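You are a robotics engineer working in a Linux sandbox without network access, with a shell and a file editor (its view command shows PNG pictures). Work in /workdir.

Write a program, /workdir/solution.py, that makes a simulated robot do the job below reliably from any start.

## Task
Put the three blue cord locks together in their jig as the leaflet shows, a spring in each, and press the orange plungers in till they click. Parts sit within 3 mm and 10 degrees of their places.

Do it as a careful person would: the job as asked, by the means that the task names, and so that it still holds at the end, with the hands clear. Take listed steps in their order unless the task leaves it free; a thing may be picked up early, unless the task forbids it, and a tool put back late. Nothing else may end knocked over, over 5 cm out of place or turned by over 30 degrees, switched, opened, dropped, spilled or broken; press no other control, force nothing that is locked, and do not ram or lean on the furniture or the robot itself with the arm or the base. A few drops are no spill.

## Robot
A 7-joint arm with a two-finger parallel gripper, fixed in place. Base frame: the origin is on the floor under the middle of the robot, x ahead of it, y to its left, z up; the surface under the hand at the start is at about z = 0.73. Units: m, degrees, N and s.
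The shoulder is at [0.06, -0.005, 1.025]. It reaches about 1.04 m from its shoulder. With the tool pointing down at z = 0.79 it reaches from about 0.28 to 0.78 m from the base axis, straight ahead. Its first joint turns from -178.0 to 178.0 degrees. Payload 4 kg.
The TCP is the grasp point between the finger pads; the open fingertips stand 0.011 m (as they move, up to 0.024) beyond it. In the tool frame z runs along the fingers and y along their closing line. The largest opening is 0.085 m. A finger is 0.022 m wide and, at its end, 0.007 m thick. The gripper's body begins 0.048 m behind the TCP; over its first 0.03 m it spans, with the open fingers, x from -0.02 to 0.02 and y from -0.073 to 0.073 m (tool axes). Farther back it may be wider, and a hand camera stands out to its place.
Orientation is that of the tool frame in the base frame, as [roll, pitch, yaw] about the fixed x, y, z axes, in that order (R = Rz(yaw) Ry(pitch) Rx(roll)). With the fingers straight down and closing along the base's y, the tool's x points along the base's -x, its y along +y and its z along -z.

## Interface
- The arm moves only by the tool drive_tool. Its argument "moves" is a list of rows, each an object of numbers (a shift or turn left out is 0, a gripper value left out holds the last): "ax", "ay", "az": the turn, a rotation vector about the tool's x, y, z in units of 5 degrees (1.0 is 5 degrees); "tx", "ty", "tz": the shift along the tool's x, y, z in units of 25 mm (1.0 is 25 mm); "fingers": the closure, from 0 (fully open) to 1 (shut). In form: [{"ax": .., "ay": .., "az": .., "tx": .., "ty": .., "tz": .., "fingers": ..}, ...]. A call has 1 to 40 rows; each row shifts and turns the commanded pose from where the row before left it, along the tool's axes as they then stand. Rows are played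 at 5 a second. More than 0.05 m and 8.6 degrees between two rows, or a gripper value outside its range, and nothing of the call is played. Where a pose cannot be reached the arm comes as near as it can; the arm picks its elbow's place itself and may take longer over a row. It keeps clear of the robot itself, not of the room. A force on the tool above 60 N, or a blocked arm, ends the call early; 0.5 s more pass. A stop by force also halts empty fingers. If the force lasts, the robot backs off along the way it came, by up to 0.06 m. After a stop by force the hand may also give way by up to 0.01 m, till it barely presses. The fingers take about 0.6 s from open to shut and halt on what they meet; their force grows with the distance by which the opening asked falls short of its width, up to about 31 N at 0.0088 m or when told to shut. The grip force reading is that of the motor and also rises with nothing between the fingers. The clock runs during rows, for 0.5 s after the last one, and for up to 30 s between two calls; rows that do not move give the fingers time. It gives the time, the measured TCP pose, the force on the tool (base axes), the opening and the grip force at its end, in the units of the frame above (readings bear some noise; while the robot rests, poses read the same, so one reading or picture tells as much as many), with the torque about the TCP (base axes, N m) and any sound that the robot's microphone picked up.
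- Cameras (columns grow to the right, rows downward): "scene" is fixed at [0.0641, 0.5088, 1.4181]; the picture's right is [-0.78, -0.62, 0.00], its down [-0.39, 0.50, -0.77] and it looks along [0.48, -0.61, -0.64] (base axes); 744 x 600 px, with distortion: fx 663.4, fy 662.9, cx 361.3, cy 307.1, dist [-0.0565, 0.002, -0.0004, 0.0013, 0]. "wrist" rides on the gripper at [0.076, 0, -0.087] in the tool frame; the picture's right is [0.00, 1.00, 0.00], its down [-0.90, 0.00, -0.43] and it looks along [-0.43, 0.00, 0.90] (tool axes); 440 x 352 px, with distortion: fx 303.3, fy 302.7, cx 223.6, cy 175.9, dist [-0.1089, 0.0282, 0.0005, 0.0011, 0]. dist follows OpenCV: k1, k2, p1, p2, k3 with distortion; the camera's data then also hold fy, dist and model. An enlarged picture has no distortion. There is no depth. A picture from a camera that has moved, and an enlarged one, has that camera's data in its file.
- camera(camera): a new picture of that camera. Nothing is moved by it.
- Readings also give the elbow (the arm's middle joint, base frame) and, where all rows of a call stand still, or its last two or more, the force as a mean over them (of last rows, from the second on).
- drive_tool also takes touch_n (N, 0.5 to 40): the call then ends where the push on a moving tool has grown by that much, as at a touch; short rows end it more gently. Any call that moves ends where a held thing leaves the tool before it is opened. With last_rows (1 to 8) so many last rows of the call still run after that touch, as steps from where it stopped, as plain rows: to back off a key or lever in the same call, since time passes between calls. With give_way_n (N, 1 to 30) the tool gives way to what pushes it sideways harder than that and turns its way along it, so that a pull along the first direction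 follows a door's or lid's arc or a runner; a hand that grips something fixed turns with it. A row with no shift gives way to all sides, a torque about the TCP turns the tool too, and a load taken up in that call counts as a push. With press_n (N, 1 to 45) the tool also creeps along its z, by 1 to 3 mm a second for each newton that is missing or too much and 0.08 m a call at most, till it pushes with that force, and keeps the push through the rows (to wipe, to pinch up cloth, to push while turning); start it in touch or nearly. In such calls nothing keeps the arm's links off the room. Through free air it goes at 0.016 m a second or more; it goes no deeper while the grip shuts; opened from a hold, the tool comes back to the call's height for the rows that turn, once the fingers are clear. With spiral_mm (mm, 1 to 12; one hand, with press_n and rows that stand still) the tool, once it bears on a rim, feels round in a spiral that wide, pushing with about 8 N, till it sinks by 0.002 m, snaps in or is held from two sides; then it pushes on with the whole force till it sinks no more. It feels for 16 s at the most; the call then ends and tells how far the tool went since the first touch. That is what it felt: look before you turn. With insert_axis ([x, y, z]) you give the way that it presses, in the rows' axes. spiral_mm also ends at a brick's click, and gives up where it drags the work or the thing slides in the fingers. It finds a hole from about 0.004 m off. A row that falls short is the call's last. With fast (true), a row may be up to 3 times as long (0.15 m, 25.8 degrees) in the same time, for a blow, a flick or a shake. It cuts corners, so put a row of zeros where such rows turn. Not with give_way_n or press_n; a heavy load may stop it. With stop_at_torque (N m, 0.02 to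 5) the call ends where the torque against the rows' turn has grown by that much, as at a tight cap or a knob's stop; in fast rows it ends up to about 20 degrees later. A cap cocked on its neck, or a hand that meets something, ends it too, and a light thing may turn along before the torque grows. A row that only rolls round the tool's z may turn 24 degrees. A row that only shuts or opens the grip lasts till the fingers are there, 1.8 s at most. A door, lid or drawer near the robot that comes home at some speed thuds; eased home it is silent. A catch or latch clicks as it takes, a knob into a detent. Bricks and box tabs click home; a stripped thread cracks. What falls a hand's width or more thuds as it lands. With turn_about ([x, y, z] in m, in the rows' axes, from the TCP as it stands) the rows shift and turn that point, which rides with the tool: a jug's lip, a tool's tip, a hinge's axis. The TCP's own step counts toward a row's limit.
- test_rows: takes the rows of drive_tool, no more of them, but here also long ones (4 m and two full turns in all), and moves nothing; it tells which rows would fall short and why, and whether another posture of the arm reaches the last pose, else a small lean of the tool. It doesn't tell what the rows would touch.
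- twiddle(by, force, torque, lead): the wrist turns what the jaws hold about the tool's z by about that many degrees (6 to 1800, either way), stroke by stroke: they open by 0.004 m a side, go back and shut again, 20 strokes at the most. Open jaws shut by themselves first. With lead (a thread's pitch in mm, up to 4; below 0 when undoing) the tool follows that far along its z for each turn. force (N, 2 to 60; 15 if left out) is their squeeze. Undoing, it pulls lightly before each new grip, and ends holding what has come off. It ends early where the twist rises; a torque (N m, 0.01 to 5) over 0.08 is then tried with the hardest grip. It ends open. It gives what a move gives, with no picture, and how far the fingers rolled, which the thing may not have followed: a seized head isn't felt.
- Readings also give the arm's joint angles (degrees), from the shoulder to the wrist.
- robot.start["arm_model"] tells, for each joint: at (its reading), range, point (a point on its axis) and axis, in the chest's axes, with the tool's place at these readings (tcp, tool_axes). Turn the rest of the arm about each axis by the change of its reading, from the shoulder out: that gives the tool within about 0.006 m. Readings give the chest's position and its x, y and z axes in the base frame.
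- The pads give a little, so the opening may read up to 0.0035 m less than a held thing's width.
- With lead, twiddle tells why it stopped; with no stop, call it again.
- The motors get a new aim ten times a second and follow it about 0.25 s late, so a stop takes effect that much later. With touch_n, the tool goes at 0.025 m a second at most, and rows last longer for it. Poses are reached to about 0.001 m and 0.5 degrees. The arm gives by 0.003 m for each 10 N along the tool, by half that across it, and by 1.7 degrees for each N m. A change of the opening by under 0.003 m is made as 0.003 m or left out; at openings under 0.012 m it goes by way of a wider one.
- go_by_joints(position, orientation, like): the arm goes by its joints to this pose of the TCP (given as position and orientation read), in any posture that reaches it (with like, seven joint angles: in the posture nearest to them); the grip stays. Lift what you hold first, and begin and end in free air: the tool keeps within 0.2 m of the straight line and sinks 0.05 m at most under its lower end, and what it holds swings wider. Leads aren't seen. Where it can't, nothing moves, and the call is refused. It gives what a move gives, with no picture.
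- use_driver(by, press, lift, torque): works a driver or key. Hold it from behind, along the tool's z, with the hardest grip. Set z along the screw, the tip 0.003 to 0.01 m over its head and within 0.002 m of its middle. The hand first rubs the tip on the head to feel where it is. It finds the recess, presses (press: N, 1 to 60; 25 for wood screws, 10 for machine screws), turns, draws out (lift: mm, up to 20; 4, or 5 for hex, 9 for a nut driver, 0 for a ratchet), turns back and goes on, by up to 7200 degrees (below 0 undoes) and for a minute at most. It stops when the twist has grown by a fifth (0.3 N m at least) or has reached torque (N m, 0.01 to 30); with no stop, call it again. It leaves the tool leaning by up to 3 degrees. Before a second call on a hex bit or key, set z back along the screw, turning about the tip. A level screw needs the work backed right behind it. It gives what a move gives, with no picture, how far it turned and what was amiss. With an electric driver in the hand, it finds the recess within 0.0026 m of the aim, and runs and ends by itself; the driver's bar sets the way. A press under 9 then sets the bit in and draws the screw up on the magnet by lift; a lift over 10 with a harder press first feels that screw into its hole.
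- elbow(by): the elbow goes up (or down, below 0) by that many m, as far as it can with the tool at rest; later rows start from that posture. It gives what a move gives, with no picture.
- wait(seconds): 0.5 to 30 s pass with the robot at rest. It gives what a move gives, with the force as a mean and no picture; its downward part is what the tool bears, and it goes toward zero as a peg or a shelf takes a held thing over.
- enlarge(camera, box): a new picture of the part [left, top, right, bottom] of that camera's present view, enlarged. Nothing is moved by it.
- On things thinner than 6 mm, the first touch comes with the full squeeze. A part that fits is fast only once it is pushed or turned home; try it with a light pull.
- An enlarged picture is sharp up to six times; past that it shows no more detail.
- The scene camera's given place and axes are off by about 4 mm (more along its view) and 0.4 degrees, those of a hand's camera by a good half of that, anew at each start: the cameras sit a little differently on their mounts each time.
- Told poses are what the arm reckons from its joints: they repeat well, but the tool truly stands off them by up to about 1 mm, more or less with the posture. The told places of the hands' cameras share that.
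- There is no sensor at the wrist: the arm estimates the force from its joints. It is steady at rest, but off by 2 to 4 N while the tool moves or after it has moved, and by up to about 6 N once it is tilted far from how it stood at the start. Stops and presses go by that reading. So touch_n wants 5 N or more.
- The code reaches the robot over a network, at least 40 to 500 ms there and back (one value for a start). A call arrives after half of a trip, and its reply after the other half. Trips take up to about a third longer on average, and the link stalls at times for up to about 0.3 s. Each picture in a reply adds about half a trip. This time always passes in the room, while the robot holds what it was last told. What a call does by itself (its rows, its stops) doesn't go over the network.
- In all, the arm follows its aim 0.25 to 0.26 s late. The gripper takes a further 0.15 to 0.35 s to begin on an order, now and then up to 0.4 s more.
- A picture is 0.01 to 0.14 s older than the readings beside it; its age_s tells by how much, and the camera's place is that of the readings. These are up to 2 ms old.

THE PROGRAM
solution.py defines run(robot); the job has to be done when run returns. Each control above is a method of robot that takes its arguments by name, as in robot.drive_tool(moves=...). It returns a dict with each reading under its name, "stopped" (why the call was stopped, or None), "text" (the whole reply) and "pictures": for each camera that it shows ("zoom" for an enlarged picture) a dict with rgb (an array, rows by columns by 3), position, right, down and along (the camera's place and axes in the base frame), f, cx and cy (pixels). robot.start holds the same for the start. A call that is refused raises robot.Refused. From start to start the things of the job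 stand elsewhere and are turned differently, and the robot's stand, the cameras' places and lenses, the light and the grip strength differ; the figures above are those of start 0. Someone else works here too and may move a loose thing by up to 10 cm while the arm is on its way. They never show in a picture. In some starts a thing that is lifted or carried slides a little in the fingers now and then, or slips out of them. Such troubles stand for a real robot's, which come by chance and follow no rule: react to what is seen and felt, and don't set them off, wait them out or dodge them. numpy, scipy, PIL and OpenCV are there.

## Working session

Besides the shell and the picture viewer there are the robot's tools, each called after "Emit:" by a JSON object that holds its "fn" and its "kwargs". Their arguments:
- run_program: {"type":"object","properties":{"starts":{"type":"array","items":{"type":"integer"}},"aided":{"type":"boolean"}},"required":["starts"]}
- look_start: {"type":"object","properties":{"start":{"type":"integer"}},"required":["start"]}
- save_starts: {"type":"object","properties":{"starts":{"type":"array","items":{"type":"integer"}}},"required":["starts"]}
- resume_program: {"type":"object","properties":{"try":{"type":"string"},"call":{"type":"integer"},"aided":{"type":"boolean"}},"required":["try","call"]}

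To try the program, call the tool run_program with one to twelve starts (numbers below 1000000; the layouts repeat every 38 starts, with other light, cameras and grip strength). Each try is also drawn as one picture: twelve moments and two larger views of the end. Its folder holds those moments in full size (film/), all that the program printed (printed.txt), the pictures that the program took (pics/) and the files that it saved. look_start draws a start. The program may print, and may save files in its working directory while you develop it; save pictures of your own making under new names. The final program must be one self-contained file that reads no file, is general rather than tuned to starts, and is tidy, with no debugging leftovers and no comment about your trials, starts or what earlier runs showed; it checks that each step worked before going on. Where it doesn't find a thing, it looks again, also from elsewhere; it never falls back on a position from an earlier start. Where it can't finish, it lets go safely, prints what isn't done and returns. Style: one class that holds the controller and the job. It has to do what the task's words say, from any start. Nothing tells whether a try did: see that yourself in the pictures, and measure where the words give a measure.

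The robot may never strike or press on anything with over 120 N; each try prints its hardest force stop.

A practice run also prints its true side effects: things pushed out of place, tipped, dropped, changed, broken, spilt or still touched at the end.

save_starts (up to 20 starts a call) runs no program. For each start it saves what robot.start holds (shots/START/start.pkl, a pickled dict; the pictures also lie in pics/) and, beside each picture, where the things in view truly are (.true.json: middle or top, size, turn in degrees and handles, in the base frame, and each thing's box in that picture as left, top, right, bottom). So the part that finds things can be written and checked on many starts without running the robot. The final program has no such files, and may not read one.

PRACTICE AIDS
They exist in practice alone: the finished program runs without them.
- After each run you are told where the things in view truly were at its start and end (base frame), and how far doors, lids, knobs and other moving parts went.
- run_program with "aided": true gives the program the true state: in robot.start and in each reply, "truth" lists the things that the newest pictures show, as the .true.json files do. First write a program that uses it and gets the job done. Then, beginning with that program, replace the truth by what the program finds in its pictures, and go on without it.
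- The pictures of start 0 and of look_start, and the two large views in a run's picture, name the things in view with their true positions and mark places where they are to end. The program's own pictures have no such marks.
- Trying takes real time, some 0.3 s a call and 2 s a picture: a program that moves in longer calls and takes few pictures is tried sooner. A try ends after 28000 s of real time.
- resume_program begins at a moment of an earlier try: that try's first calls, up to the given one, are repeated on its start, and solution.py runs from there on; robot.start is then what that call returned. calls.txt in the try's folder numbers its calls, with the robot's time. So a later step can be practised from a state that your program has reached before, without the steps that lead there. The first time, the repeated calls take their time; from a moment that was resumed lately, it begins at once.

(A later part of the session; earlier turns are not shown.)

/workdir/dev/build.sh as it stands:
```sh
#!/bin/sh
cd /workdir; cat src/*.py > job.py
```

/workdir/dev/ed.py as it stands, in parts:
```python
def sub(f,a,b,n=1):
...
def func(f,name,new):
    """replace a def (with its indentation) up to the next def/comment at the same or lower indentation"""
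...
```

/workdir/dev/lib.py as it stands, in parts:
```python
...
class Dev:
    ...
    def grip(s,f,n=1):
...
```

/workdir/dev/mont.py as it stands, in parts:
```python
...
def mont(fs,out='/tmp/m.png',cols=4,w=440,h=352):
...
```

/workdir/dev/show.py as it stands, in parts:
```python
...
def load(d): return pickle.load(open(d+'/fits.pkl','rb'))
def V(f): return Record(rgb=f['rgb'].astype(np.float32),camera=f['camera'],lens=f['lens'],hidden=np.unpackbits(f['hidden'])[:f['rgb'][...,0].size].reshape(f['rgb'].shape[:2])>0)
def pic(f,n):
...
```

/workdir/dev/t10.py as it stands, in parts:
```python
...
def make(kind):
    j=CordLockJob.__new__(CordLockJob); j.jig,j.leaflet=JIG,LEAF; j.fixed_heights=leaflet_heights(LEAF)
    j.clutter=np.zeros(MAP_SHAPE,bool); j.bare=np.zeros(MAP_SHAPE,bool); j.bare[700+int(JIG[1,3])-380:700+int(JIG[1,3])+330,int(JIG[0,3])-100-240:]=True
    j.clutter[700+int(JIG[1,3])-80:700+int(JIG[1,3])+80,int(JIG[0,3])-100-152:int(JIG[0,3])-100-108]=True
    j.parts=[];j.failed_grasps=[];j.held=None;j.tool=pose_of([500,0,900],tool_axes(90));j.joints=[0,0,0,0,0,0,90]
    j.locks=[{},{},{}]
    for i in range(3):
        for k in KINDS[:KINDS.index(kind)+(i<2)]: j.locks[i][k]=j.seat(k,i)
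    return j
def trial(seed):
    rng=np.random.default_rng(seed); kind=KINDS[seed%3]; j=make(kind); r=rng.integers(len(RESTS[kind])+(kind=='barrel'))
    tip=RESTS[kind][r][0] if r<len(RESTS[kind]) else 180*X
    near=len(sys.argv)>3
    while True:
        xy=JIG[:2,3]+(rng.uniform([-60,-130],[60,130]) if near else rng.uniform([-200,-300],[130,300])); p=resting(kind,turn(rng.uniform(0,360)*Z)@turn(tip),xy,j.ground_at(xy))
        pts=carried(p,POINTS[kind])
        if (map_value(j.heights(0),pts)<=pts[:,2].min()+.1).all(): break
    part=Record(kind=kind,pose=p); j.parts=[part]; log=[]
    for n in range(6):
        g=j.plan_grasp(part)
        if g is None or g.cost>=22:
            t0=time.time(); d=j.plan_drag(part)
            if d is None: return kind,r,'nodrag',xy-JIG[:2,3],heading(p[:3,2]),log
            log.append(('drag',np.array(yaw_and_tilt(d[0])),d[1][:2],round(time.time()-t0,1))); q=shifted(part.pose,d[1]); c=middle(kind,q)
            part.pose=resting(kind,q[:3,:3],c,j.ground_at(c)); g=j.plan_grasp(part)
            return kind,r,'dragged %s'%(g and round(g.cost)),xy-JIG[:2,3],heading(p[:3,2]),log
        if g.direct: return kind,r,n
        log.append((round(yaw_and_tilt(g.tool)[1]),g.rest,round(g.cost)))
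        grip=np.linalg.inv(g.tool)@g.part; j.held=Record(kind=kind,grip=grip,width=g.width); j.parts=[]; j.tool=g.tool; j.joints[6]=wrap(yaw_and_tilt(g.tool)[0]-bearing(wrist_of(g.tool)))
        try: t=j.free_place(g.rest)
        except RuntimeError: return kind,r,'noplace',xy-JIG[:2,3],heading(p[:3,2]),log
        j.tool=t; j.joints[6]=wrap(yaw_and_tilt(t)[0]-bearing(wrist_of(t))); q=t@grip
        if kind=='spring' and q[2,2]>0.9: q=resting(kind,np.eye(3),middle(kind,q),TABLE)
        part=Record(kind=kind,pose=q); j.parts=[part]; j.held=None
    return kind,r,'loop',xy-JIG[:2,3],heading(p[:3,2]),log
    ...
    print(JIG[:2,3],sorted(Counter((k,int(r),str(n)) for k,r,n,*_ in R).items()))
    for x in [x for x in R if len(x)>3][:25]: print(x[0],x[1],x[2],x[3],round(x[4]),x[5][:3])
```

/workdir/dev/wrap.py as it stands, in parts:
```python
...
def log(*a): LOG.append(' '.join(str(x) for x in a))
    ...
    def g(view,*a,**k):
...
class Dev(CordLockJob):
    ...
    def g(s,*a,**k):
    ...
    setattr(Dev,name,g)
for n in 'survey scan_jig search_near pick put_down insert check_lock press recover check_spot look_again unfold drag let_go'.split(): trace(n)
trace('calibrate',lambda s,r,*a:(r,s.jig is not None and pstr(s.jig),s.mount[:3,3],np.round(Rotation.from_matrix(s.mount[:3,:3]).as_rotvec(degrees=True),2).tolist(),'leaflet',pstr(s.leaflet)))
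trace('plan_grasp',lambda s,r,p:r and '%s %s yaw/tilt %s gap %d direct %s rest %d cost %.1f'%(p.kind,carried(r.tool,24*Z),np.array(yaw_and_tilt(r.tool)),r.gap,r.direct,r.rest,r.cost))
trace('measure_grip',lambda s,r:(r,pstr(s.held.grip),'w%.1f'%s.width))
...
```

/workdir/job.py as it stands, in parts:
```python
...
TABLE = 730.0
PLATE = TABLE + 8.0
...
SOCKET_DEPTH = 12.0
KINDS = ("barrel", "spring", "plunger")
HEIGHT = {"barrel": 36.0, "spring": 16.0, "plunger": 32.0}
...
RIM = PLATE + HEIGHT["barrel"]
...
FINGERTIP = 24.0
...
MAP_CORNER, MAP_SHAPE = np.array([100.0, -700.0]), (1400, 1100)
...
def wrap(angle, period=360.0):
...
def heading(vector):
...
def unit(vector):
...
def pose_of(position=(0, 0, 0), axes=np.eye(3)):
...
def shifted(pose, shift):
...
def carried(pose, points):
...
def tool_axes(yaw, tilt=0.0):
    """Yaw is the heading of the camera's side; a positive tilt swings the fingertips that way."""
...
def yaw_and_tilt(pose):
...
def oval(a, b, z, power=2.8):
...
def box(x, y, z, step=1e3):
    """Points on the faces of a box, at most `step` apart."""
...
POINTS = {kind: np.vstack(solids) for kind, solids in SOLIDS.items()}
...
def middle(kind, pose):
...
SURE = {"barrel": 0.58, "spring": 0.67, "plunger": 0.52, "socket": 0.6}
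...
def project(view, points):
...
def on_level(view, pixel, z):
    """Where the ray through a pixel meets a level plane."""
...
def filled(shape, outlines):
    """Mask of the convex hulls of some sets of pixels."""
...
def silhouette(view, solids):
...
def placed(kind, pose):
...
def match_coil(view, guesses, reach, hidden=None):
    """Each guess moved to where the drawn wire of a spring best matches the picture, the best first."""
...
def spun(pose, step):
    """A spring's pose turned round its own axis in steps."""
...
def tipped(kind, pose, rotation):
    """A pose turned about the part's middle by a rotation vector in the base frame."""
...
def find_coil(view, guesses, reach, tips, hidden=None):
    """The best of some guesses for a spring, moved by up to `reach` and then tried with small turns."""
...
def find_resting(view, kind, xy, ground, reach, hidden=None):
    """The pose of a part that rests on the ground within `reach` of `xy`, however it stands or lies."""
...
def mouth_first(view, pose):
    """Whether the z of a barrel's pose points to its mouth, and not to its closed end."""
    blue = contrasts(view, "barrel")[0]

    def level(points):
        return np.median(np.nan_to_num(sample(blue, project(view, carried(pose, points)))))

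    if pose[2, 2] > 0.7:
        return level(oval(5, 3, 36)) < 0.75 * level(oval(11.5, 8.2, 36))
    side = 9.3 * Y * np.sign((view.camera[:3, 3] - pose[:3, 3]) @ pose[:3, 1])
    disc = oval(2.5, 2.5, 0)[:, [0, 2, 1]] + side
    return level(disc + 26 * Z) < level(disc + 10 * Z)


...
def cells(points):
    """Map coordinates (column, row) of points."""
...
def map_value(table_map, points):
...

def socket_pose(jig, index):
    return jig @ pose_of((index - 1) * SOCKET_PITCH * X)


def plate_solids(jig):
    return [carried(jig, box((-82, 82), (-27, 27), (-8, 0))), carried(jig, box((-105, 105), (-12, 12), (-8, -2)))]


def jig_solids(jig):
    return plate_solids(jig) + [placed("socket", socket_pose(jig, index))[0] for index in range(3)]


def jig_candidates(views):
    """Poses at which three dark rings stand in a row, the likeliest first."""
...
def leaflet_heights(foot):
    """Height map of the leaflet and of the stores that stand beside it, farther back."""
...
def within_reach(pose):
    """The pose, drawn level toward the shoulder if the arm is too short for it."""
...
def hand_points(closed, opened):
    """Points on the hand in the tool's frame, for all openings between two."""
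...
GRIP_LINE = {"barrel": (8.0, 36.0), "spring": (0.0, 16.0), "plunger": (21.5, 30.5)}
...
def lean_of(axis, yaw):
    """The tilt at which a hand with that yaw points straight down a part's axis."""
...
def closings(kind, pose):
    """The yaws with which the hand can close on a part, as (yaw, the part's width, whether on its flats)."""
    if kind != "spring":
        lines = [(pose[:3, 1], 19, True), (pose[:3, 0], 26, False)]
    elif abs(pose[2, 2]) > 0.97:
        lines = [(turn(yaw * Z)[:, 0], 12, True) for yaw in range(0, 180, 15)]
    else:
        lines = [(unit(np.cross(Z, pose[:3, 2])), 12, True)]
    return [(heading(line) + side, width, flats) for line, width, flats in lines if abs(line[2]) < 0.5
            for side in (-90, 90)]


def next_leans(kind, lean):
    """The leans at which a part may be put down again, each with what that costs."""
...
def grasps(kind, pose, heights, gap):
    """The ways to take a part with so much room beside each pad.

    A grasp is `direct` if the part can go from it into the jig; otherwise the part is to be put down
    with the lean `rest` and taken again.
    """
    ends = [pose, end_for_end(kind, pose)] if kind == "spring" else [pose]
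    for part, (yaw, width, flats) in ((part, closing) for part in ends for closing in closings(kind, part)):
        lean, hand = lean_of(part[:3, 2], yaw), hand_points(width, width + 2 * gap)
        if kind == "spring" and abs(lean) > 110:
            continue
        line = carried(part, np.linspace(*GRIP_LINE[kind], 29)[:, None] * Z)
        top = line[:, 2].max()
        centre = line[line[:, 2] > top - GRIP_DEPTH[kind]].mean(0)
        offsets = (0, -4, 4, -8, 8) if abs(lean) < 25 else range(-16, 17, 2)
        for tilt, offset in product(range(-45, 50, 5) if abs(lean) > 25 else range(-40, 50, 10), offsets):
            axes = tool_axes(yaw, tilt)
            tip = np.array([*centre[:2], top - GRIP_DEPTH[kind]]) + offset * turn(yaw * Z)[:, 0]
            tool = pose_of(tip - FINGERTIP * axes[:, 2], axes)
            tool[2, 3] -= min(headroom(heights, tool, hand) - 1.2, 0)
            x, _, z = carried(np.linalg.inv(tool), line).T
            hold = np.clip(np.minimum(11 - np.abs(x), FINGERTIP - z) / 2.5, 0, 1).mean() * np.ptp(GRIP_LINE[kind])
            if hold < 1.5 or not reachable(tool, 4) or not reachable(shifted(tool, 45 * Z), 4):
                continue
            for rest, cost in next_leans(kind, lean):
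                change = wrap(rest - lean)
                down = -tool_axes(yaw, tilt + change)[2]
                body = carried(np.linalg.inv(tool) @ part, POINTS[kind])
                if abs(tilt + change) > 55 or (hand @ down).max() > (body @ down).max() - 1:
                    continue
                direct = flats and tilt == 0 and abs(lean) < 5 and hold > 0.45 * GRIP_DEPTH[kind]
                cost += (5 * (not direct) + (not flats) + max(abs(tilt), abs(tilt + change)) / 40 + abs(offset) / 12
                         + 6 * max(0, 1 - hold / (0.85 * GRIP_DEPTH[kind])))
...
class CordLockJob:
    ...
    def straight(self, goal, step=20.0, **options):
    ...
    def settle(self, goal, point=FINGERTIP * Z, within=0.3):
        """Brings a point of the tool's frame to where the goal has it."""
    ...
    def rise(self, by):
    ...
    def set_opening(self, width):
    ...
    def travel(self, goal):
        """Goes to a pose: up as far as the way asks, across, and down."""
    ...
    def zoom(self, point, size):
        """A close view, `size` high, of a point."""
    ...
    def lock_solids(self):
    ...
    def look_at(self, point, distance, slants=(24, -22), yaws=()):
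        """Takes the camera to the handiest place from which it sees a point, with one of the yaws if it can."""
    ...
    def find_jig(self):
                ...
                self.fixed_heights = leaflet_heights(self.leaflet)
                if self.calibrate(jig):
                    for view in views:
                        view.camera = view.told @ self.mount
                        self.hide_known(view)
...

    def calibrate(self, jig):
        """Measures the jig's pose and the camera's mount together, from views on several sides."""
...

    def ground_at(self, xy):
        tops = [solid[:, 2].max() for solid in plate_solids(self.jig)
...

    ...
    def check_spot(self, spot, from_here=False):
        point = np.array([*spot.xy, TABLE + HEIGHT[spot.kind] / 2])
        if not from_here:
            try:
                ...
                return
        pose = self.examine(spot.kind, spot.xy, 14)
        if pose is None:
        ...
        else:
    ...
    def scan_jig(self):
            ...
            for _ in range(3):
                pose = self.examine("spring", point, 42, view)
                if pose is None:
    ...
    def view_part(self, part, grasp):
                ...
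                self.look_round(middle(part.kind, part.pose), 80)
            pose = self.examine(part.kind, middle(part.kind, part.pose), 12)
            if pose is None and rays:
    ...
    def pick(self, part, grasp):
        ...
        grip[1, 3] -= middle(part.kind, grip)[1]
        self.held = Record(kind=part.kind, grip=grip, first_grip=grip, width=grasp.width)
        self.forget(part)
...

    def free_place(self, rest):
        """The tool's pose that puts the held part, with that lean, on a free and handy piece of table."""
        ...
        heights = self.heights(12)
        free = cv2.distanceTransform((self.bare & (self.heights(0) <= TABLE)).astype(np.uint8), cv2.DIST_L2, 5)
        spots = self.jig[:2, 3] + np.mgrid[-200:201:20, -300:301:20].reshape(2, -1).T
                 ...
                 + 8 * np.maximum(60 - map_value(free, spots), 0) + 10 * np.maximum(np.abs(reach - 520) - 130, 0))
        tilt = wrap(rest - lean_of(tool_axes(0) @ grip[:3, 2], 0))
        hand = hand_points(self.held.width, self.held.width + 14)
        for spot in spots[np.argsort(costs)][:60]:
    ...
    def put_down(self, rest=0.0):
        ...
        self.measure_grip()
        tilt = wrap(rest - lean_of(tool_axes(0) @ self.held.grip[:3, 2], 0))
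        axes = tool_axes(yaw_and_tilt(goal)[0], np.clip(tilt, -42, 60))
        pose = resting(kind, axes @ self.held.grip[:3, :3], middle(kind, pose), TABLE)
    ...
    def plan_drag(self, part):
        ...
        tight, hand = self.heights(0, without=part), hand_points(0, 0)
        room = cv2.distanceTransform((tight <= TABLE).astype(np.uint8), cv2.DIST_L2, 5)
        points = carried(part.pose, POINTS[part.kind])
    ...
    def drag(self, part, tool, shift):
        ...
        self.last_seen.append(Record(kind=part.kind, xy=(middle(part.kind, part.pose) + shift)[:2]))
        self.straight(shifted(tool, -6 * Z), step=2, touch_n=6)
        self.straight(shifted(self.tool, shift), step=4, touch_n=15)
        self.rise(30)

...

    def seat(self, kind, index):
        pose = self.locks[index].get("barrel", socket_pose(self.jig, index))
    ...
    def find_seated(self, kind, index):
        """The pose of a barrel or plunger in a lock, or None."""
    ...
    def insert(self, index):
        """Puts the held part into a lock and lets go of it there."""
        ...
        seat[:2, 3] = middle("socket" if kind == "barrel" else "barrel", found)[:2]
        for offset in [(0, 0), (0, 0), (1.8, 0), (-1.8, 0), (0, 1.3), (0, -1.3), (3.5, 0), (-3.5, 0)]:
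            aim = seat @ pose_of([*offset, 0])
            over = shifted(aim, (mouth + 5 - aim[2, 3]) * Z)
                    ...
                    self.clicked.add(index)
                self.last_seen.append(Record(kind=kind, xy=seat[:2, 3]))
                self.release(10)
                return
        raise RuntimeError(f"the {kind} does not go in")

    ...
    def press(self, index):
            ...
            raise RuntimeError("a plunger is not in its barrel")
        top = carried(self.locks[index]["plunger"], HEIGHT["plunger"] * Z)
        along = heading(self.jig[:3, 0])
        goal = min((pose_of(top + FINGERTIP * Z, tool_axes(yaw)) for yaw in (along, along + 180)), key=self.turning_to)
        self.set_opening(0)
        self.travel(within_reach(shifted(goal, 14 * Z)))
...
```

```bash
cd /workdir && cat > dev/after.sh <<'EOF'
#!/bin/sh
# after.sh RUN PATTERN N
grep -v -e '#[0-9]* calibrate' -e '#[0-9]* measure_grip' -e "measure_grip (True" -e "^      t" runs/$1/log.txt | awk -v p="$2" -v n=$3 '$0~p&&!d{c=n;d=1} c>0{print; c--}' | cut -c1-${4:-125} | sed 's/  */ /g'
EOF
chmod +x dev/after.sh; dev/after.sh 021_start7 "DROP plunger" 12;  dev/after.sh 021_start7 "look_again" 14; echo; dev/after.sh 021_start16 "DROP spring" 22
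```

```text
 DROP plunger 1 [ 0.3 -2.5] 793
t590 recover
t590 check_lock plunger 1
 #123 check_lock seated plunger 0.18 [655.8 -20.7 757.5] ax[-0.0, 0.0, 1.0] h90
t592 search_near plunger[658.1 -22.2]
 wide19 [('p', 618, 0, 0.82), ('p', 463, -122, 0.7), ('s', 410, -79, 0.44), ('s', 414, 21, 0.43), ('s', 409, -16, 0.47), (
t596 check_spot plunger[618. 0.]
 #124 check_spot plunger 0.91 [616.6 -14.9 736.4] ax[-0.09, 0.99, 0.14] h-175
 plan_grasp plunger [613.6 18.7 740.2] yaw/tilt [-84.9 -5. ] gap 3 direct False rest 82 cost 23.0
 plan_grasp plunger [ 462.9 -124.8 752. ] yaw/tilt [-56.3 0. ] gap 8 direct True rest 0 cost 0.3
t600 pick plunger[ 462.9 -124.7 746. ]
 wide20 [('p', 463, -123, 0.78), ('s', 510, -83, 0.37), ('s', 546, -84, 0.33), ('s', 406, -187, 0.24), ('s', 530, 29, 0.43

 DROP spring 1 [-11.9 -1.7] 798
t469 recover
t469 check_lock spring 1
 #101 check_lock spring 0.55 [659.2 29.3 741.6] ax[0.0, 0.37, 0.93] h-152
t473 search_near spring[646.6 28.1]
 wide16 [('s', 409, 80, 0.58), ('p', 780, -12, 0.35), ('s', 409, 103, 0.47), ('p', 694, -127, 0.3), ('s', 622, -128, 0.28)
t478 check_spot spring[409. 80.]
 #102 check_spot spring 0.39 [416.8 71.8 736. ] ax[0.99, -0.1, 0.0] h84
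t482 check_spot spring[409. 103.]
 #103 check_spot spring 0.42 [417.6 114.2 736. ] ax[0.98, -0.21, 0.0] h89
t484 check_spot spring[554. 48.]
 #104 check_spot spring 0.78 [554.5 47.2 736. ] ax[0.26, -0.97, 0.0] h-165
t487 scan_jig
 plan_grasp None
 plan_grasp spring [ 621.3 -129. 737. ] yaw/tilt [90. 0.] gap 8 direct True rest 0 cost 0.3
t487 pick spring[ 621.3 -129. 738. ]
 wide17 [('p', 693, -133, 0.56), ('s', 620, -129, 0.5), ('s', 681, -122, 0.21), ('s', 412, -63, 0.35), ('s', 685, -318, 0.
 #105 pick spring 0.91 [ 621.3 -129. 730. ] ax[0.0, 0.0, 1.0] h-150
 #106 pick spring 0.94 [ 621.5 -129. 730. ] ax[0.0, 0.0, 1.0] h180
 plan_grasp spring [ 621.5 -129. 737. ] yaw/tilt [90. 0.] gap 8 direct True rest 0 cost 0.3
t507 insert 1
 #108 insert seated barrel 0.82 [658.9 29.8 738.1] ax[-0.0, -0.0, 1.0] h89
```

```bash
cd /workdir && dev/after.sh 021_start7 "^t600 pick" 400 | grep -v -e "#[0-9]* \(insert\|check_lock\)" -e wide -e lower_into | tail -n +12 | head -48 | cut -c1-110; echo;  dev/after.sh 021_start16 "^t507 insert" 400 | grep -v -e "#[0-9]* \(insert\|check_lock\)" -e wide -e lower_into | head -40| cut -c1-110; grep -c drag runs/021_*/log.txt | tr '\n' ' '
```

```text
t654 check_spot plunger[616. 6.]
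 #136 check_spot plunger 0.92 [615.9 -15.4 736.4] ax[-0.07, 0.99, 0.14] h-176
 plan_grasp plunger [613.6 18.3 740.2] yaw/tilt [-86. -5.] gap 3 direct False rest 82 cost 23.0
t657 drag plunger[614.8 0.4 738.6]
t668 search_near plunger[592.6 33.7]
t674 check_spot plunger[614. 7.]
 #137 check_spot plunger 0.90 [611.2 -16.1 736.4] ax[0.17, 0.97, 0.14] h170
 plan_grasp None
t677 drag plunger[614. -0.5 738.6]
t691 search_near plunger[585.7 27.8]
t696 check_spot plunger[615. 0.]
 #138 check_spot plunger 0.92 [610.6 -23.9 736.4] ax[0.2, 0.97, 0.14] h169
 plan_grasp None
t699 drag plunger[613.8 -8.4 738.6]
t714 search_near plunger[585.5 -36.6]
t719 check_spot plunger[612. -9.]
 #139 check_spot plunger 0.90 [609.4 -23.6 736.4] ax[0.18, 0.97, 0.14] h170
 plan_grasp None
t722 drag plunger[612.2 -8. 738.6]
t736 search_near plunger[590. 25.3]
t741 check_spot plunger[611. 0.]
 #140 check_spot plunger 0.93 [608.5 -23.1 736.4] ax[0.19, 0.97, 0.14] h169
 plan_grasp None
t744 drag plunger[611.6 -7.6 738.6]
t758 search_near plunger[589.4 25.7]
t763 check_spot plunger[612. -3.]
 #141 check_spot plunger 0.93 [608.1 -27.2 736.4] ax[0.22, 0.96, 0.14] h167
 plan_grasp None
t766 drag plunger[611.7 -11.8 738.6]
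t780 search_near plunger[589.4 21.5]
t786 check_spot plunger[612. -9.]
 #142 check_spot plunger 0.94 [607.6 -30. 736.4] ax[0.24, 0.96, 0.14] h166
 plan_grasp None
t789 drag plunger[611.4 -14.6 738.6]
t804 search_near plunger[589.2 18.6]
t809 check_spot plunger[609. -7.]
 #143 check_spot plunger 0.94 [606.3 -29.6 736.4] ax[0.22, 0.96, 0.14] h167
 plan_grasp None
t812 drag plunger[609.9 -14.1 738.6]
t826 search_near plunger[587.7 19.1]
t831 check_spot plunger[608. -7.]
 #144 check_spot plunger 0.94 [605.7 -29.2 736.4] ax[0.25, 0.96, 0.14] h165
 plan_grasp None
t835 drag plunger[609.7 -13.9 738.6]
t847 search_near plunger[587.5 19.4]
t852 check_spot plunger[610. -6.]
 #145 check_spot plunger 0.94 [605.6 -29.5 736.4] ax[0.29, 0.95, 0.14] h163
 plan_grasp None

t507 insert 1
t520 check_lock spring 1
 plan_grasp None
t523 look_again spring
t523 check_lock spring 2
t528 survey -40
t554 check_spot spring[546. 95.]
 #112 check_spot spring 0.41 [540. 123.1 736. ] ax[0.59, -0.81, 0.0] h81
t563 check_spot spring[554. 46.]
 #113 check_spot spring 0.78 [554.2 47.5 736. ] ax[0.26, -0.97, 0.0] h-165
t566 check_spot plunger[632. 213.]
 #114 check_spot plunger 0.92 [631. 213. 730.] ax[-0.0, -0.0, 1.0] h9
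t569 check_spot plunger[785. -17.]
 #115 check_spot plunger 0.90 [786.1 -17.1 730. ] ax[0.0, -0.0, 1.0] h-4
t577 check_spot plunger[ 696. -134.]
 #116 check_spot plunger 0.89 [ 697. -135.3 730.1] ax[0.0, -0.0, 1.0] h138
t580 scan_jig
 plan_grasp None
t580 look_again spring
t580 check_lock spring 2
t590 survey 30
t616 check_spot spring[547. 94.]
 #118 check_spot spring 0.33 [539.7 108.5 736. ] ax[0.0, -1.0, 0.0] h-0
t626 check_spot spring[554. 46.]
 #119 check_spot spring 0.77 [554.4 47.7 736. ] ax[0.26, -0.97, 0.0] h-165
t628 check_spot plunger[786. -16.]
 #120 check_spot plunger 0.90 [785.9 -17. 730. ] ax[0.0, -0.0, 1.0] h-4
t636 check_spot plunger[632. 214.]
 #121 check_spot plunger 0.90 [631.7 213.2 730. ] ax[0.0, -0.0, 1.0] h8
t640 check_spot plunger[ 696. -135.]
 #122 check_spot plunger 0.87 [ 696.8 -135.2 730.1] ax[0.0, -0.0, 1.0] h138
t645 scan_jig
 plan_grasp None
t645 look_again spring
t645 check_lock spring 2
t655 survey 0
t676 check_spot spring[558. 34.]
 #124 check_spot spring 0.78 [554. 47.5 736. ] ax[0.26, -0.97, 0.0] h-165
t685 check_spot plunger[787. -17.]
 #125 check_spot plunger 0.90 [785.9 -16.8 730. ] ax[0.0, -0.0, 1.0] h-3
runs/021_start13/log.txt:0 runs/021_start14/log.txt:1 runs/021_start15/log.txt:0 runs/021_start16/log.txt:0 runs/021_start17/log.txt:0 runs/021_start2/log.txt:0 runs/021_start3/log.txt:0 runs/021_start4/log.txt:1 runs/021_start5/log.txt:0 runs/021_start7/log.txt:14 runs/021_start8/log.txt:0 runs/021_start9/log.txt:10 
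```

```bash
cd /workdir && grep -A7 "^t657 drag" runs/021_start7/log.txt | cut -c1-200; for s in 4 14 9; do grep -A6 "drag " runs/021_start$s/log.txt | grep -v wide | cut -c1-150 | head -8; done; python3 - <<'EOF'
import sys; sys.path.insert(0,'/workdir');sys.path.insert(0,'/workdir/dev')
from show import *
ims=[]
for d,ns in (('runs/021_start7',(136,137,145)),('runs/021_start16',(104,)),):
    D=load(d); ims+=[pic(D['fits'][n],n) for n in ns]
mont(ims,cols=4,w=400,h=320)
EOF
```

```text
t657 drag plunger[614.8   0.4 738.6]
      t664 [614.7  11.7 773. ] F [-1.9  0.6  0.8] w0.0 stopped in row 8: the force on the tool changed by as much as was asked; the commanded pose now lies on the row's line, as far along as the tool 
t668 search_near plunger[592.6  33.7]
    wide22 [('p', 614, 7, 0.55), ('s', 617, -8, 0.37), ('s', 408, 28, 0.45), ('s', 382, 68, 0.41), ('s', 411, 59, 0.36), ('s', 409, -62, 0.3), ('s', 377, 16, 0.15), ('s', 357, 59, 0.17), ('s', 530, -6
t674 check_spot plunger[614.   7.]
    #137 check_spot plunger 0.90 [611.2 -16.1 736.4] ax[0.17, 0.97, 0.14] h170
   plan_grasp None
t677 drag plunger[614.   -0.5 738.6]
t522 drag plunger[719.  -53.8 743.7]
      t533 [720.3 -43.4 779.8] F [0.7 0.  0.7] w0.0 stopped in row 8: the force on the tool changed by as much as was asked; the commanded pose now li
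t537 search_near plunger[679.  -53.8]
t542 check_spot plunger[689. -54.]
    #111 check_spot plunger 0.91 [695.  -74.2 736.5] ax[-0.18, 0.97, 0.14] h-170
   plan_grasp plunger [690.3 -48.9 736.7] yaw/tilt [100.4 -30. ] gap 6 direct False rest 0 cost 8.8
t237 drag barrel[714.  -70.3 741.2]
t250 search_near barrel[721.8 -31.1]
t256 check_spot barrel[714. -69.]
    #53 check_spot barrel 0.89 [697.5 -62.  739.3] ax[0.94, -0.34, -0.0] h70
   plan_grasp barrel [727.7 -72.8 731.2] yaw/tilt [-19.6   0. ] gap 8 direct False rest -90 cost 15.1
t259 pick barrel[714.5 -68.1 739.3]
t230 drag barrel[715.7  76.5 750.7]
      t241 [717.1  77.  794.1] F [0.3 1.3 1.8] w0.0 stopped in row 5: the force on the tool changed by as much as was asked; the commanded pose now li
t245 search_near barrel[678.7  61.2]
t250 check_spot barrel[713.  84.]
    #50 check_spot barrel 0.63 [733.1  72.2 750.7] ax[-0.97, 0.26, -0.0] h40
   plan_grasp None
--
t254 drag barrel[715.7  76.9 750.7]
```

View /tmp/m.png

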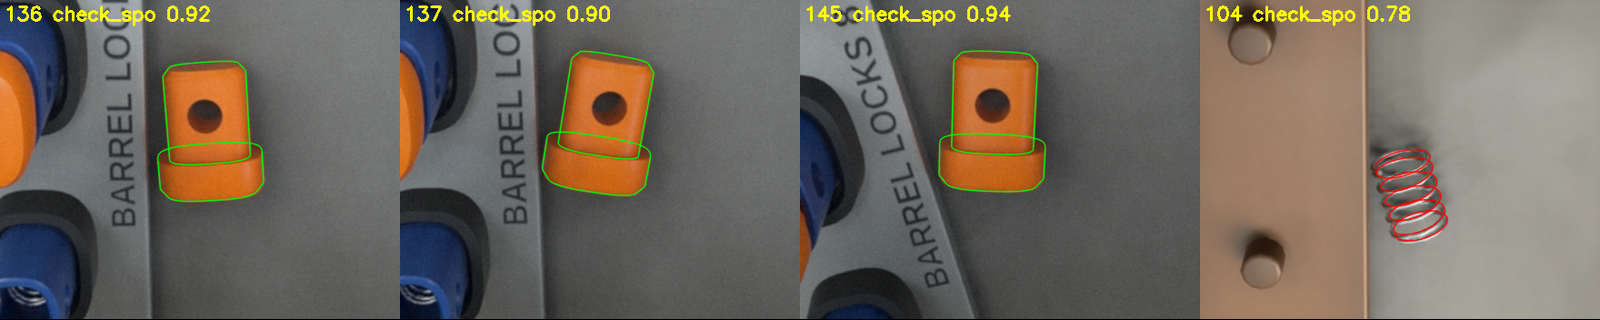

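```bash
cd /workdir && for s in 8 13 17; do echo == $s; dev/after.sh 021_start$s "DROP spring" 60 110 | grep -v -e wide -e recover -e "#[0-9]* check_spot spring 0.[0-5]" -e "check_spot spring\[" -e "scan_jig spring 0.[0-5]" | head -17; done
```

```text
== 8
 DROP spring 1 [2.6 4.8] 809
t434 check_lock spring 1
 #87 check_lock spring 0.31 [656. 132.1 741. ] ax[0.0, 0.0, 1.0] h152
t438 search_near spring[661. 134.]
t455 scan_jig
 plan_grasp spring [539.7 394.7 737. ] yaw/tilt [-90. 0.] gap 8 direct True rest 0 cost 0.3
t467 pick spring[539.7 394.7 738. ]
 #95 pick spring 0.94 [539.2 395.7 730. ] ax[0.0, 0.0, 1.0] h0
 #96 pick spring 0.93 [539.3 395.2 730. ] ax[0.0, 0.0, 1.0] h120
 plan_grasp spring [539.3 395.2 737. ] yaw/tilt [-90. 0.] gap 8 direct True rest 0 cost 0.3
t494 insert 1
 #98 insert seated barrel 0.73 [658.3 129.8 738.1] ax[-0.0, 0.0, 1.0] h92
 lower_into (False, 'foot-seat', array([-1.1, 0.2, 36.3]), 'F', array([-2.5, 0.1, 0.1]))
 lower_into (False, 'foot-seat', array([ 0.3, 0.1, 37.9]), 'F', array([-3.5, 2.1, 1.6]))
 lower_into (False, 'foot-seat', array([ 0.3, 0.3, 37.8]), 'F', array([-1. , 0.4, 2.5]))
 lower_into (False, 'foot-seat', array([-0.8, 0.5, 36.3]), 'F', array([-2.9, 1.7, 7.9]))
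 lower_into (False, 'foot-seat', array([-0.5, 0.2, 35.7]), 'F', array([-4.3, 0.5, 6. ]))
== 13
 DROP spring 1 [ 4.6 -1.6] 808
t381 check_lock spring 1
 #88 check_lock spring 0.48 [605.9 128.8 741. ] ax[0.0, 0.0, 1.0] h-30
t384 search_near spring[612.2 129.8]
t400 scan_jig
 plan_grasp spring [ 643. -119.5 737. ] yaw/tilt [90. 0.] gap 8 direct True rest 0 cost 0.3
t412 pick spring[ 643. -119.5 738. ]
 #96 pick spring 0.92 [ 643. -119.5 730. ] ax[0.0, 0.0, 1.0] h-150
 #97 pick spring 0.94 [ 643. -119.3 730. ] ax[0.0, 0.0, 1.0] h180
 plan_grasp spring [ 643. -119.3 737. ] yaw/tilt [90. 0.] gap 8 direct True rest 0 cost 0.3
t436 insert 1
 #99 insert seated barrel 0.72 [608.3 131.1 738.1] ax[0.0, -0.0, 1.0] h90
 !! insert RuntimeError("the hand can't get to its place") [606.3 131.2 808. ] [-15.1, 59.1, -52.5, 79.9, 44.
t447 put_down 0.0
 plan_grasp spring [688.8 10.8 737. ] yaw/tilt [90. 0.] gap 8 direct True rest 0 cost 0.2
t457 pick spring[688.7 10.8 738. ]
 #103 pick spring 0.91 [689.3 11.4 736. ] ax[0.0, -1.0, 0.0] h-180
== 17
 DROP spring 1 [-3.6 -2.7] 791
t430 check_lock spring 1
 #93 check_lock spring 0.46 [710.9 -22.1 741. ] ax[0.0, 0.0, 1.0] h-29
t434 search_near spring[705.4 -22.8]
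t450 scan_jig
 plan_grasp spring [513.3 89. 737. ] yaw/tilt [90. 0.] gap 8 direct True rest 0 cost 0.2
t462 pick spring[513.3 89. 738. ]
 #102 pick spring 0.89 [513.7 89.3 730. ] ax[0.0, 0.0, 1.0] h-150
 #103 pick spring 0.93 [513.5 89. 730. ] ax[0.0, 0.0, 1.0] h180
 plan_grasp spring [513.5 89. 737. ] yaw/tilt [90. 0.] gap 8 direct True rest 0 cost 0.2
t488 insert 1
 #105 insert seated barrel 0.72 [708.5 -20.1 738.1] ax[-0.0, -0.0, 1.0] h90
 lower_into (False, 'foot-seat', array([-0.8, -0.1, 39. ]), 'F', array([0.7, 0.5, 1.1]))
 lower_into (False, 'foot-seat', array([-1.6, -1.2, 39. ]), 'F', array([-0.6, 2.6, -2.4]))
 measure_grip (False, '[-2.1 0.6 31.4] ax[0.26, -0.01, -0.97] h109', 'w11.5')
 !! insert RuntimeError('the spring sits badly in the fingers') [708.5 -23.8 809.5] [-25.4, 70.1, -51.9, 49.5
t515 put_down 0.0
```

```bash
cd /workdir && python3 - <<'EOF'
import sys,glob; sys.path.insert(0,'/workdir');sys.path.insert(0,'/workdir/dev')
from show import *
ims=[]
for d,ns in (('runs/021_start8',(87,98)),('runs/021_start13',(88,99)),('runs/021_start17',(93,105)),('runs/021_start9',(50,))):
    D=load(d); ims+=[np.clip(255*(D['fits'][n]['rgb']/255)**.75,0,255).astype(np.uint8) if n!=50 else pic(D['fits'][n],n) for n in ns]
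mont(ims,cols=4,w=400,h=320)
EOF
for s in 2 3 4 5 7 9 14 15; do grep -A3 "DROP spring" runs/021_start$s/log.txt | grep -e DROP -e "#" | tr '\n' ' ' | cut -c1-120; done
```

```text
  DROP spring 0 [  7.  -25.1] 809 
  DROP spring 1 [ 2. -2.] 808     #78 check_lock spring 0.90 [607.8 -20.9 741. ] ax[0.0, 0.0, 1.0] h-31 
  DROP spring 1 [ 0.7 -5.9] 794     #90 check_lock spring 0.91 [658.6 -20.7 741. ] ax[0.0, 0.0, 1.0] h-33 
  DROP spring 1 [-13.1  -1. ] 823     #88 check_lock spring 0.60 [658.5 -20.6 741.6] ax[0.01, 0.37, 0.93] h-153 
  DROP spring 2 [10.4 -5.6] 808     #105 check_lock spring 0.59 [707.5  83.3 741.6] ax[-0.01, 0.37, 0.93] h-151 
  DROP spring 1 [ 1.5 -3. ] 796     #90 check_lock spring 0.93 [659.  -20.7 741. ] ax[0.0, 0.0, 1.0] h-151 
  DROP spring 2 [14.9 -1.8] 816     #86 check_lock spring 0.49 [657.6  35.  741.1] ax[0.0, -0.19, 0.98] h31 
```

View /tmp/m.png

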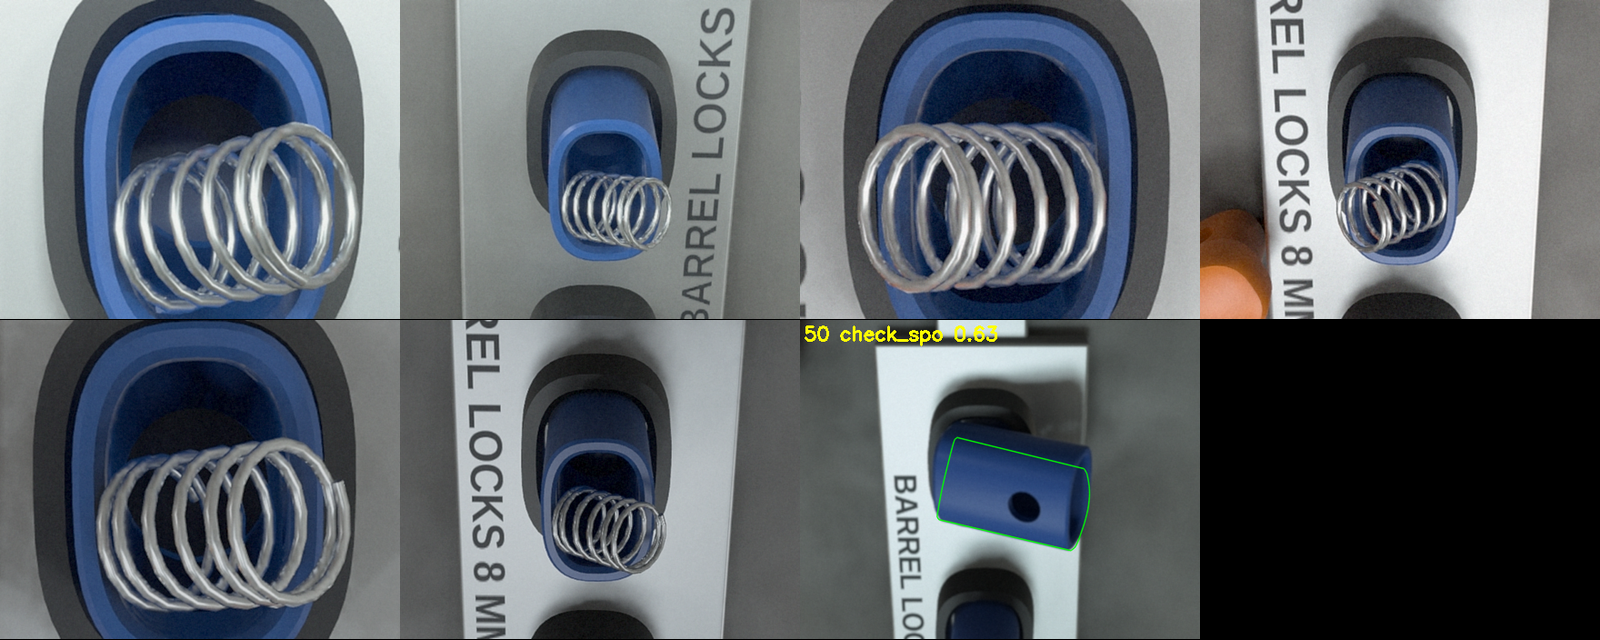

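```bash
cd /workdir && cat > /tmp/l.py <<'EOF'
import sys,glob,time; sys.path.insert(0,'/workdir');sys.path.insert(0,'/workdir/dev')
from show import *
np.set_printoptions(precision=2,suppress=True,linewidth=200)
for d,n in (('021_start8',87),('021_start13',88),('021_start17',93),('021_start7',88),('021_start9',105),('021_start15',86),('021_start16',101),('016_start18',207),('016_start18',180),('021_start4',78)):
    f=load('runs/'+d)['fits'][n]; v=V(f); G=f['args'][0]; seat=G[len(G)//2-3] if len(G)>6 else G[0]
    # pad the view as a wider zoom would
    v.rgb=cv2.copyMakeBorder(v.rgb,90,90,90,90,cv2.BORDER_REPLICATE); v.lens=v.lens+np.array([[0,0,90],[0,0,90],[0,0,0]])
    t=time.time(); up=shifted(seat,(RIM-5-seat[2,3])*Z)
    gs=[tipped('spring',up,a*seat[:3,0]) for a in (-90,-65,-45,-30,30,45,65)]
    fit=find_coil(v,gs,6,[8*Z,5*seat[:3,0]]); r=np.linalg.inv(seat)@fit.pose
    print(d,n,round(fit.score,2),r[:3,2],middle('spring',r),round(time.time()-t,1))
EOF
python3 /tmp/l.py
```

```text
021_start8 87 0.82 [-0.   -0.71  0.71] [ 1.78  2.22 36.  ] 0.2
021_start13 88 0.88 [-0.    0.71  0.71] [-0.73  1.75 36.  ] 0.2
021_start17 93 0.87 [0.   0.71 0.71] [-1.74 -1.98 36.  ] 0.2
021_start7 88 0.54 [0.   0.71 0.71] [ 4.84  0.61 36.  ] 0.2
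021_start9 105 0.54 [ 0.  1. -0.] [ 2.82 -8.26 36.  ] 0.2
021_start15 86 0.53 [-0.  1.  0.] [ 3.48 -7.03 36.  ] 0.2
021_start16 101 0.54 [ 0.  1. -0.] [ 2.37  4.73 36.  ] 0.2
016_start18 207 0.57 [0. 1. 0.] [ 1.2  -8.01 36.  ] 0.2
016_start18 180 0.56 [0. 1. 0.] [ 1.44 -7.49 36.  ] 0.1
021_start4 78 0.61 [-0.    0.26  0.97] [ 0.21  1.76 36.  ] 0.2
```

```bash
cd /workdir && python3 - <<'EOF'
import sys; sys.path.insert(0,'dev')
from ed import *
# ---- height maps
sub('c','''def socket_pose(jig, index):''','''def stacked(heights, solids):
    """A height map with some solids put on it."""
    heights = heights.copy()
    for solid in solids:
        np.maximum(heights, np.float32(solid[:, 2].max()), out=heights, where=filled(MAP_SHAPE, [cells(solid)]))
    return heights


def room_map(free):
    """How far each cell is from the nearest one that isn't free."""
    return cv2.distanceTransform(free.astype(np.uint8), cv2.DIST_L2, 5)


def socket_pose(jig, index):''')
func('c','plate_solids','')
func('c','jig_solids','''
def jig_solids(jig):
    plate = [carried(jig, box((-82, 82), (-27, 27), (-8, 0))), carried(jig, box((-105, 105), (-12, 12), (-8, -2)))]
    return plate + [placed("socket", socket_pose(jig, index))[0] for index in range(3)]
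''')
func('e','heights','''
    def grounds(self):
        """Height map of what a loose part can rest on."""
        return np.maximum(self.fixed_heights, np.where(self.clutter, np.float32(TABLE + 20), 0))

    def heights(self, spare, without=None):
        """Height map of all that is known, grown sideways by `spare`."""
        solids = [solid for part in self.parts if part is not without for solid in placed(part.kind, part.pose)]
        return cv2.dilate(stacked(self.grounds(), solids + self.lock_solids()), disc(spare))
''')
func('b','grown','''
def disc(radius):
    return cv2.getStructuringElement(cv2.MORPH_ELLIPSE, (2 * int(radius) + 1,) * 2)


def grown(mask, radius):
    return cv2.dilate(mask.astype(np.uint8), disc(radius)) > 0
''')
sub('b','''    disc = oval(2.5, 2.5, 0)[:, [0, 2, 1]] + side
    return level(disc + 26 * Z) < level(disc + 10 * Z)''','''    cord_hole = oval(2.5, 2.5, 0)[:, [0, 2, 1]] + side
    return level(cord_hole + 26 * Z) < level(cord_hole + 10 * Z)''')
sub('e','''                if self.calibrate(jig):
''','''                if self.calibrate(jig):
                    self.fixed_heights = stacked(self.fixed_heights, jig_solids(self.jig))
''')
sub('e','free = cv2.distanceTransform((self.bare & (self.heights(0) <= TABLE)).astype(np.uint8), cv2.DIST_L2, 5)','free = room_map(self.bare & (self.heights(0) <= TABLE))')
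sub('e','room = cv2.distanceTransform((tight <= TABLE).astype(np.uint8), cv2.DIST_L2, 5)','room = room_map(tight <= TABLE)')
# ---- examine
func('e','ground_at','')
func('e','examine','''
    def examine(self, kind, point, ground, reach, view=None):
        """A close look for a part near a point over that ground, or on what else is there; its pose, or None."""
        view = view or self.zoom(point, 2 * reach + HEIGHT[kind] + 16)
        hidden, grounds = view.hidden | silhouette(view, self.lock_solids()), self.grounds()

        def fit_on(level, centre, within):
            fit = find_resting(view, kind, on_level(view, project(view, centre), centre[2] + level - ground),
                               level, within, hidden)
            fit.worth = fit.score - 0.06 * (map_value(grounds, middle(kind, fit.pose)) != level)
            return fit

        best = fit_on(ground, point, reach)
        if SURE[kind] - 0.15 < best.score and best.worth < 0.85:
            centre = middle(kind, best.pose)
            levels = set(map_value(grounds, centre + box((-14, 14), (-14, 14), (0, 0), step=4)).tolist())
            others = [fit_on(level, centre, 6) for level in levels if level != ground and level <= TABLE + 20]
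            best = max([best, *others], key=lambda fit: fit.worth)
        return best.pose if best.score > SURE[kind] else None

    def measure(self, part):
        """A new close look at a known part; its pose, or None."""
        lowest = carried(part.pose, POINTS[part.kind])[:, 2].min()
        ground = min((TABLE, PLATE, PLATE + SOCKET_DEPTH), key=lambda level: abs(level - lowest))
        return self.examine(part.kind, middle(part.kind, part.pose), ground, 12)
''')
sub('e','''        point = np.array([*spot.xy, TABLE + HEIGHT[spot.kind] / 2])
''','''        ground = min(float(map_value(self.fixed_heights, spot.xy)), PLATE)
        point = np.array([*spot.xy, ground + HEIGHT[spot.kind] / 2])
''')
sub('e','pose = self.examine(spot.kind, spot.xy, 14)','pose = self.examine(spot.kind, point, ground, 14)')
sub('e','pose = self.examine("spring", point, 42, view)','pose = self.examine("spring", point, PLATE, 42, view)')
sub('e','pose = self.examine(part.kind, middle(part.kind, part.pose), 12)','pose = self.measure(part)',2)
# ---- end grips
sub('d','''        lines = [(unit(np.cross(Z, pose[:3, 2])), 12, True)]
    return''','''        lines = [(unit(np.cross(Z, pose[:3, 2])), 12, True)]
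    if abs(pose[2, 2]) < 0.25:
        lines.append((pose[:3, 2], HEIGHT[kind], False))
    return''')
sub('d','''        lean, hand = lean_of(part[:3, 2], yaw), hand_points(width, width + 2 * gap)
        if kind == "spring" and abs(lean) > 110:
            continue
        line = carried(part, np.linspace(*GRIP_LINE[kind], 29)[:, None] * Z)
''','''        hand = hand_points(width, width + 2 * gap)
        if width == HEIGHT[kind]:  # by its two ends, to be laid down elsewhere
            lean, rests = 90.0, [(90.0, 10.0)]
            line = middle(kind, part) + np.linspace(-4, 4, 29)[:, None] * Z
        else:
            lean = lean_of(part[:3, 2], yaw)
            rests = next_leans(kind, lean)
            line = carried(part, np.linspace(*GRIP_LINE[kind], 29)[:, None] * Z)
        if kind == "spring" and abs(lean) > 110:
            continue
''')
sub('d','for rest, cost in next_leans(kind, lean):','for rest, cost in rests:')
sub('e','''    def free_place(self, rest):''','''    def tilt_for(self, rest):
        """The hand's tilt that gives the held part that lean; one held by its ends stays as it lay."""
        if self.held.width == HEIGHT[self.held.kind]:
            return self.held.tilt
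        return wrap(rest - lean_of(tool_axes(0) @ self.held.grip[:3, 2], 0))

    def free_place(self, rest):''')
sub('e','''        tilt = wrap(rest - lean_of(tool_axes(0) @ grip[:3, 2], 0))
''','''        tilt = self.tilt_for(rest)
''')
sub('e','''        tilt = wrap(rest - lean_of(tool_axes(0) @ self.held.grip[:3, 2], 0))
        axes = tool_axes(yaw_and_tilt(goal)[0], np.clip(tilt, -42, 60))''','''        axes = tool_axes(yaw_and_tilt(goal)[0], np.clip(self.tilt_for(rest), -42, 60))''')
sub('e','self.held = Record(kind=part.kind, grip=grip, first_grip=grip, width=grasp.width)','self.held = Record(kind=part.kind, grip=grip, first_grip=grip, width=grasp.width, tilt=yaw_and_tilt(self.tool)[1])')
# ---- drag
sub('e','''        self.straight(shifted(tool, -6 * Z), step=2, touch_n=6)
        self.straight(shifted(self.tool, shift), step=4, touch_n=15)
''','''        if self.straight(shifted(tool, -12 * Z), step=2, touch_n=6):
            self.straight(shifted(self.tool, -2 * Z))
            self.straight(shifted(self.tool, shift), step=4, touch_n=20)
''')
# ---- springs in barrels
func('e','check_lock','''
    def find_spring(self, index):
        """The pose of the spring in a barrel, or None. One that has lodged across the mouth is helped in."""
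        seat = self.seat("spring", index)
        mouth = shifted(seat, (RIM - 5 - seat[2, 3]) * Z)
        # A lean along the barrel's wide side does no harm: the plunger sets the spring upright.
        inside = [pose for lean in range(-22, 23, 11) for pose in spun(tipped("spring", seat, lean * seat[:3, 1]), 60)]
        across = [tipped("spring", mouth, lean * seat[:3, 0]) for lean in (-90, -65, -45, -30, 30, 45, 65)]
        for offset in (0, 3, 0, None):
            self.set_opening(40)
            self.look_at(carried(seat, 16 * Z), 180, [3, -6], self.jig_yaws())
            fit = match_coil(self.zoom(carried(seat, 16 * Z), 26), inside, 2.5)[0]
            if fit.score > SURE["spring"]:
                return fit.pose
            lodged = find_coil(self.zoom(carried(mouth, 8 * Z), 38), across, 6, [8 * Z, 5 * seat[:3, 0]])
            if lodged.score < SURE["spring"] or offset is None:
                return None
            self.right_spring(carried(mouth, [0, offset, 6.5]))

    def right_spring(self, point):
        """Closes the fingertips over a barrel's mouth to little more than a spring's width, so that it drops in."""
        goal = self.upright_hand(point)
        self.travel(within_reach(shifted(goal, 25 * Z)))
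        self.straight(goal, step=4, touch_n=8)
        self.settle(goal)
        for opening in (24, 19, 13.5, 30):
            self.set_opening(opening)
        self.rise(25)

    def check_lock(self, kind, index):
        """Looks whether a part is in its place in a lock, and notes what it saw."""
        if kind == "spring":
            pose = self.find_spring(index)
        else:
            self.look_at(carried(self.seat(kind, index), 24 * Z), 185, [22, -20], self.jig_yaws())
            pose = self.find_seated(kind, index)
        lock = {other: self.locks[index][other] for other in KINDS[:KINDS.index(kind)]}
        self.locks[index] = lock if pose is None else {**self.locks[index], kind: pose}
        return pose is not None
''')
sub('e','''    def seat(self, kind, index):''','''    def jig_yaws(self):
        return heading(self.jig[:3, 0]) + np.array([0, 180])

    def upright_hand(self, point):
        """The tool's pose with the fingertips at a point, pointing down and closing across the jig."""
        return min((pose_of(point + FINGERTIP * Z, tool_axes(yaw)) for yaw in self.jig_yaws()), key=self.turning_to)

    def seat(self, kind, index):''')
sub('e','''        top = carried(self.locks[index]["plunger"], HEIGHT["plunger"] * Z)
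        along = heading(self.jig[:3, 0])
        goal = min((pose_of(top + FINGERTIP * Z, tool_axes(yaw)) for yaw in (along, along + 180)), key=self.turning_to)
''','''        goal = self.upright_hand(carried(self.locks[index]["plunger"], HEIGHT["plunger"] * Z))
''')
sub('e','''        for offset in [(0, 0), (0, 0), (1.8, 0), (-1.8, 0), (0, 1.3), (0, -1.3), (3.5, 0), (-3.5, 0)]:
''','''        offsets = [(0, 0), (0, 0), (1.8, 0), (-1.8, 0), (0, 1.3), (0, -1.3), (3.5, 0), (-3.5, 0)]
        for offset in offsets[:2 if kind == "spring" else None]:
''')
sub('e','''        raise RuntimeError(f"the {kind} does not go in")''','''        self.last_seen.append(Record(kind=kind, xy=seat[:2, 3]))
        raise RuntimeError(f"the {kind} does not go in")''')
s=open('dev/t10.py').read()
s=s.replace("j.fixed_heights=leaflet_heights(LEAF)","j.fixed_heights=stacked(leaflet_heights(LEAF),jig_solids(JIG)); j.ground_at=lambda xy:min(float(map_value(j.fixed_heights,xy)),PLATE)").replace("grip=grip,width=g.width)","grip=grip,width=g.width,tilt=yaw_and_tilt(g.tool)[1])").replace("log.append((round(yaw_and_tilt(g.tool)[1]),g.rest,round(g.cost)))","log.append((round(yaw_and_tilt(g.tool)[1]),g.rest,round(g.cost),g.width))").replace("if g.direct: return kind,r,n","if g.direct: return (kind,r,n) if not log or log[0][-1]!=HEIGHT[kind] else (kind,r,'ends',xy-JIG[:2,3],heading(p[:3,2]),log)")
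s=s.replace("for x in [x for x in R if len(x)>3][:25]","print(Counter(str(x[2])[:7] for x in R))\n    for x in [x for x in R if len(x)>3 and x[2]!='ends'][:25]")
open('dev/t10.py','w').write(s)
s=open('dev/wrap.py').read()
s=s.replace("drag let_go'","drag let_go right_spring'").replace("gap %d direct","w %d gap %d direct").replace("r.gap,r.direct","r.width,r.gap,r.direct")
open('dev/wrap.py','w').write(s)
EOF
dev/build.sh; grep -n "ground_at\|plate_solids" job.py; python3 dev/t10.py runs/020_start48 150 near 2>&1 | tail -n +2 | cut -c1-200;  python3 dev/t10.py runs/020_start47 150 2>&1 | tail -n +2 | cut -c1-200
```

```text
Counter({'2': 59, '0': 34, '1': 32, 'ends': 15, '3': 4, 'dragged': 3, '4': 3})
barrel 1 dragged 15 [-19. -34.] 45 [('drag', array([120.,   0.]), array([-40.,   0.]), 0.0)]
plunger 1 dragged 13 [42. 45.] 135 [('drag', array([90.,  0.]), array([ 22., -33.]), 0.1)]
plunger 1 dragged 13 [-27. -19.] 135 [('drag', array([90.,  0.]), array([-40.,   0.]), 0.1)]
Counter({'1': 57, '2': 44, '0': 31, 'ends': 10, '3': 4, '4': 3, 'nodrag': 1})
spring 1 nodrag [-1. 27.] -154 []
```

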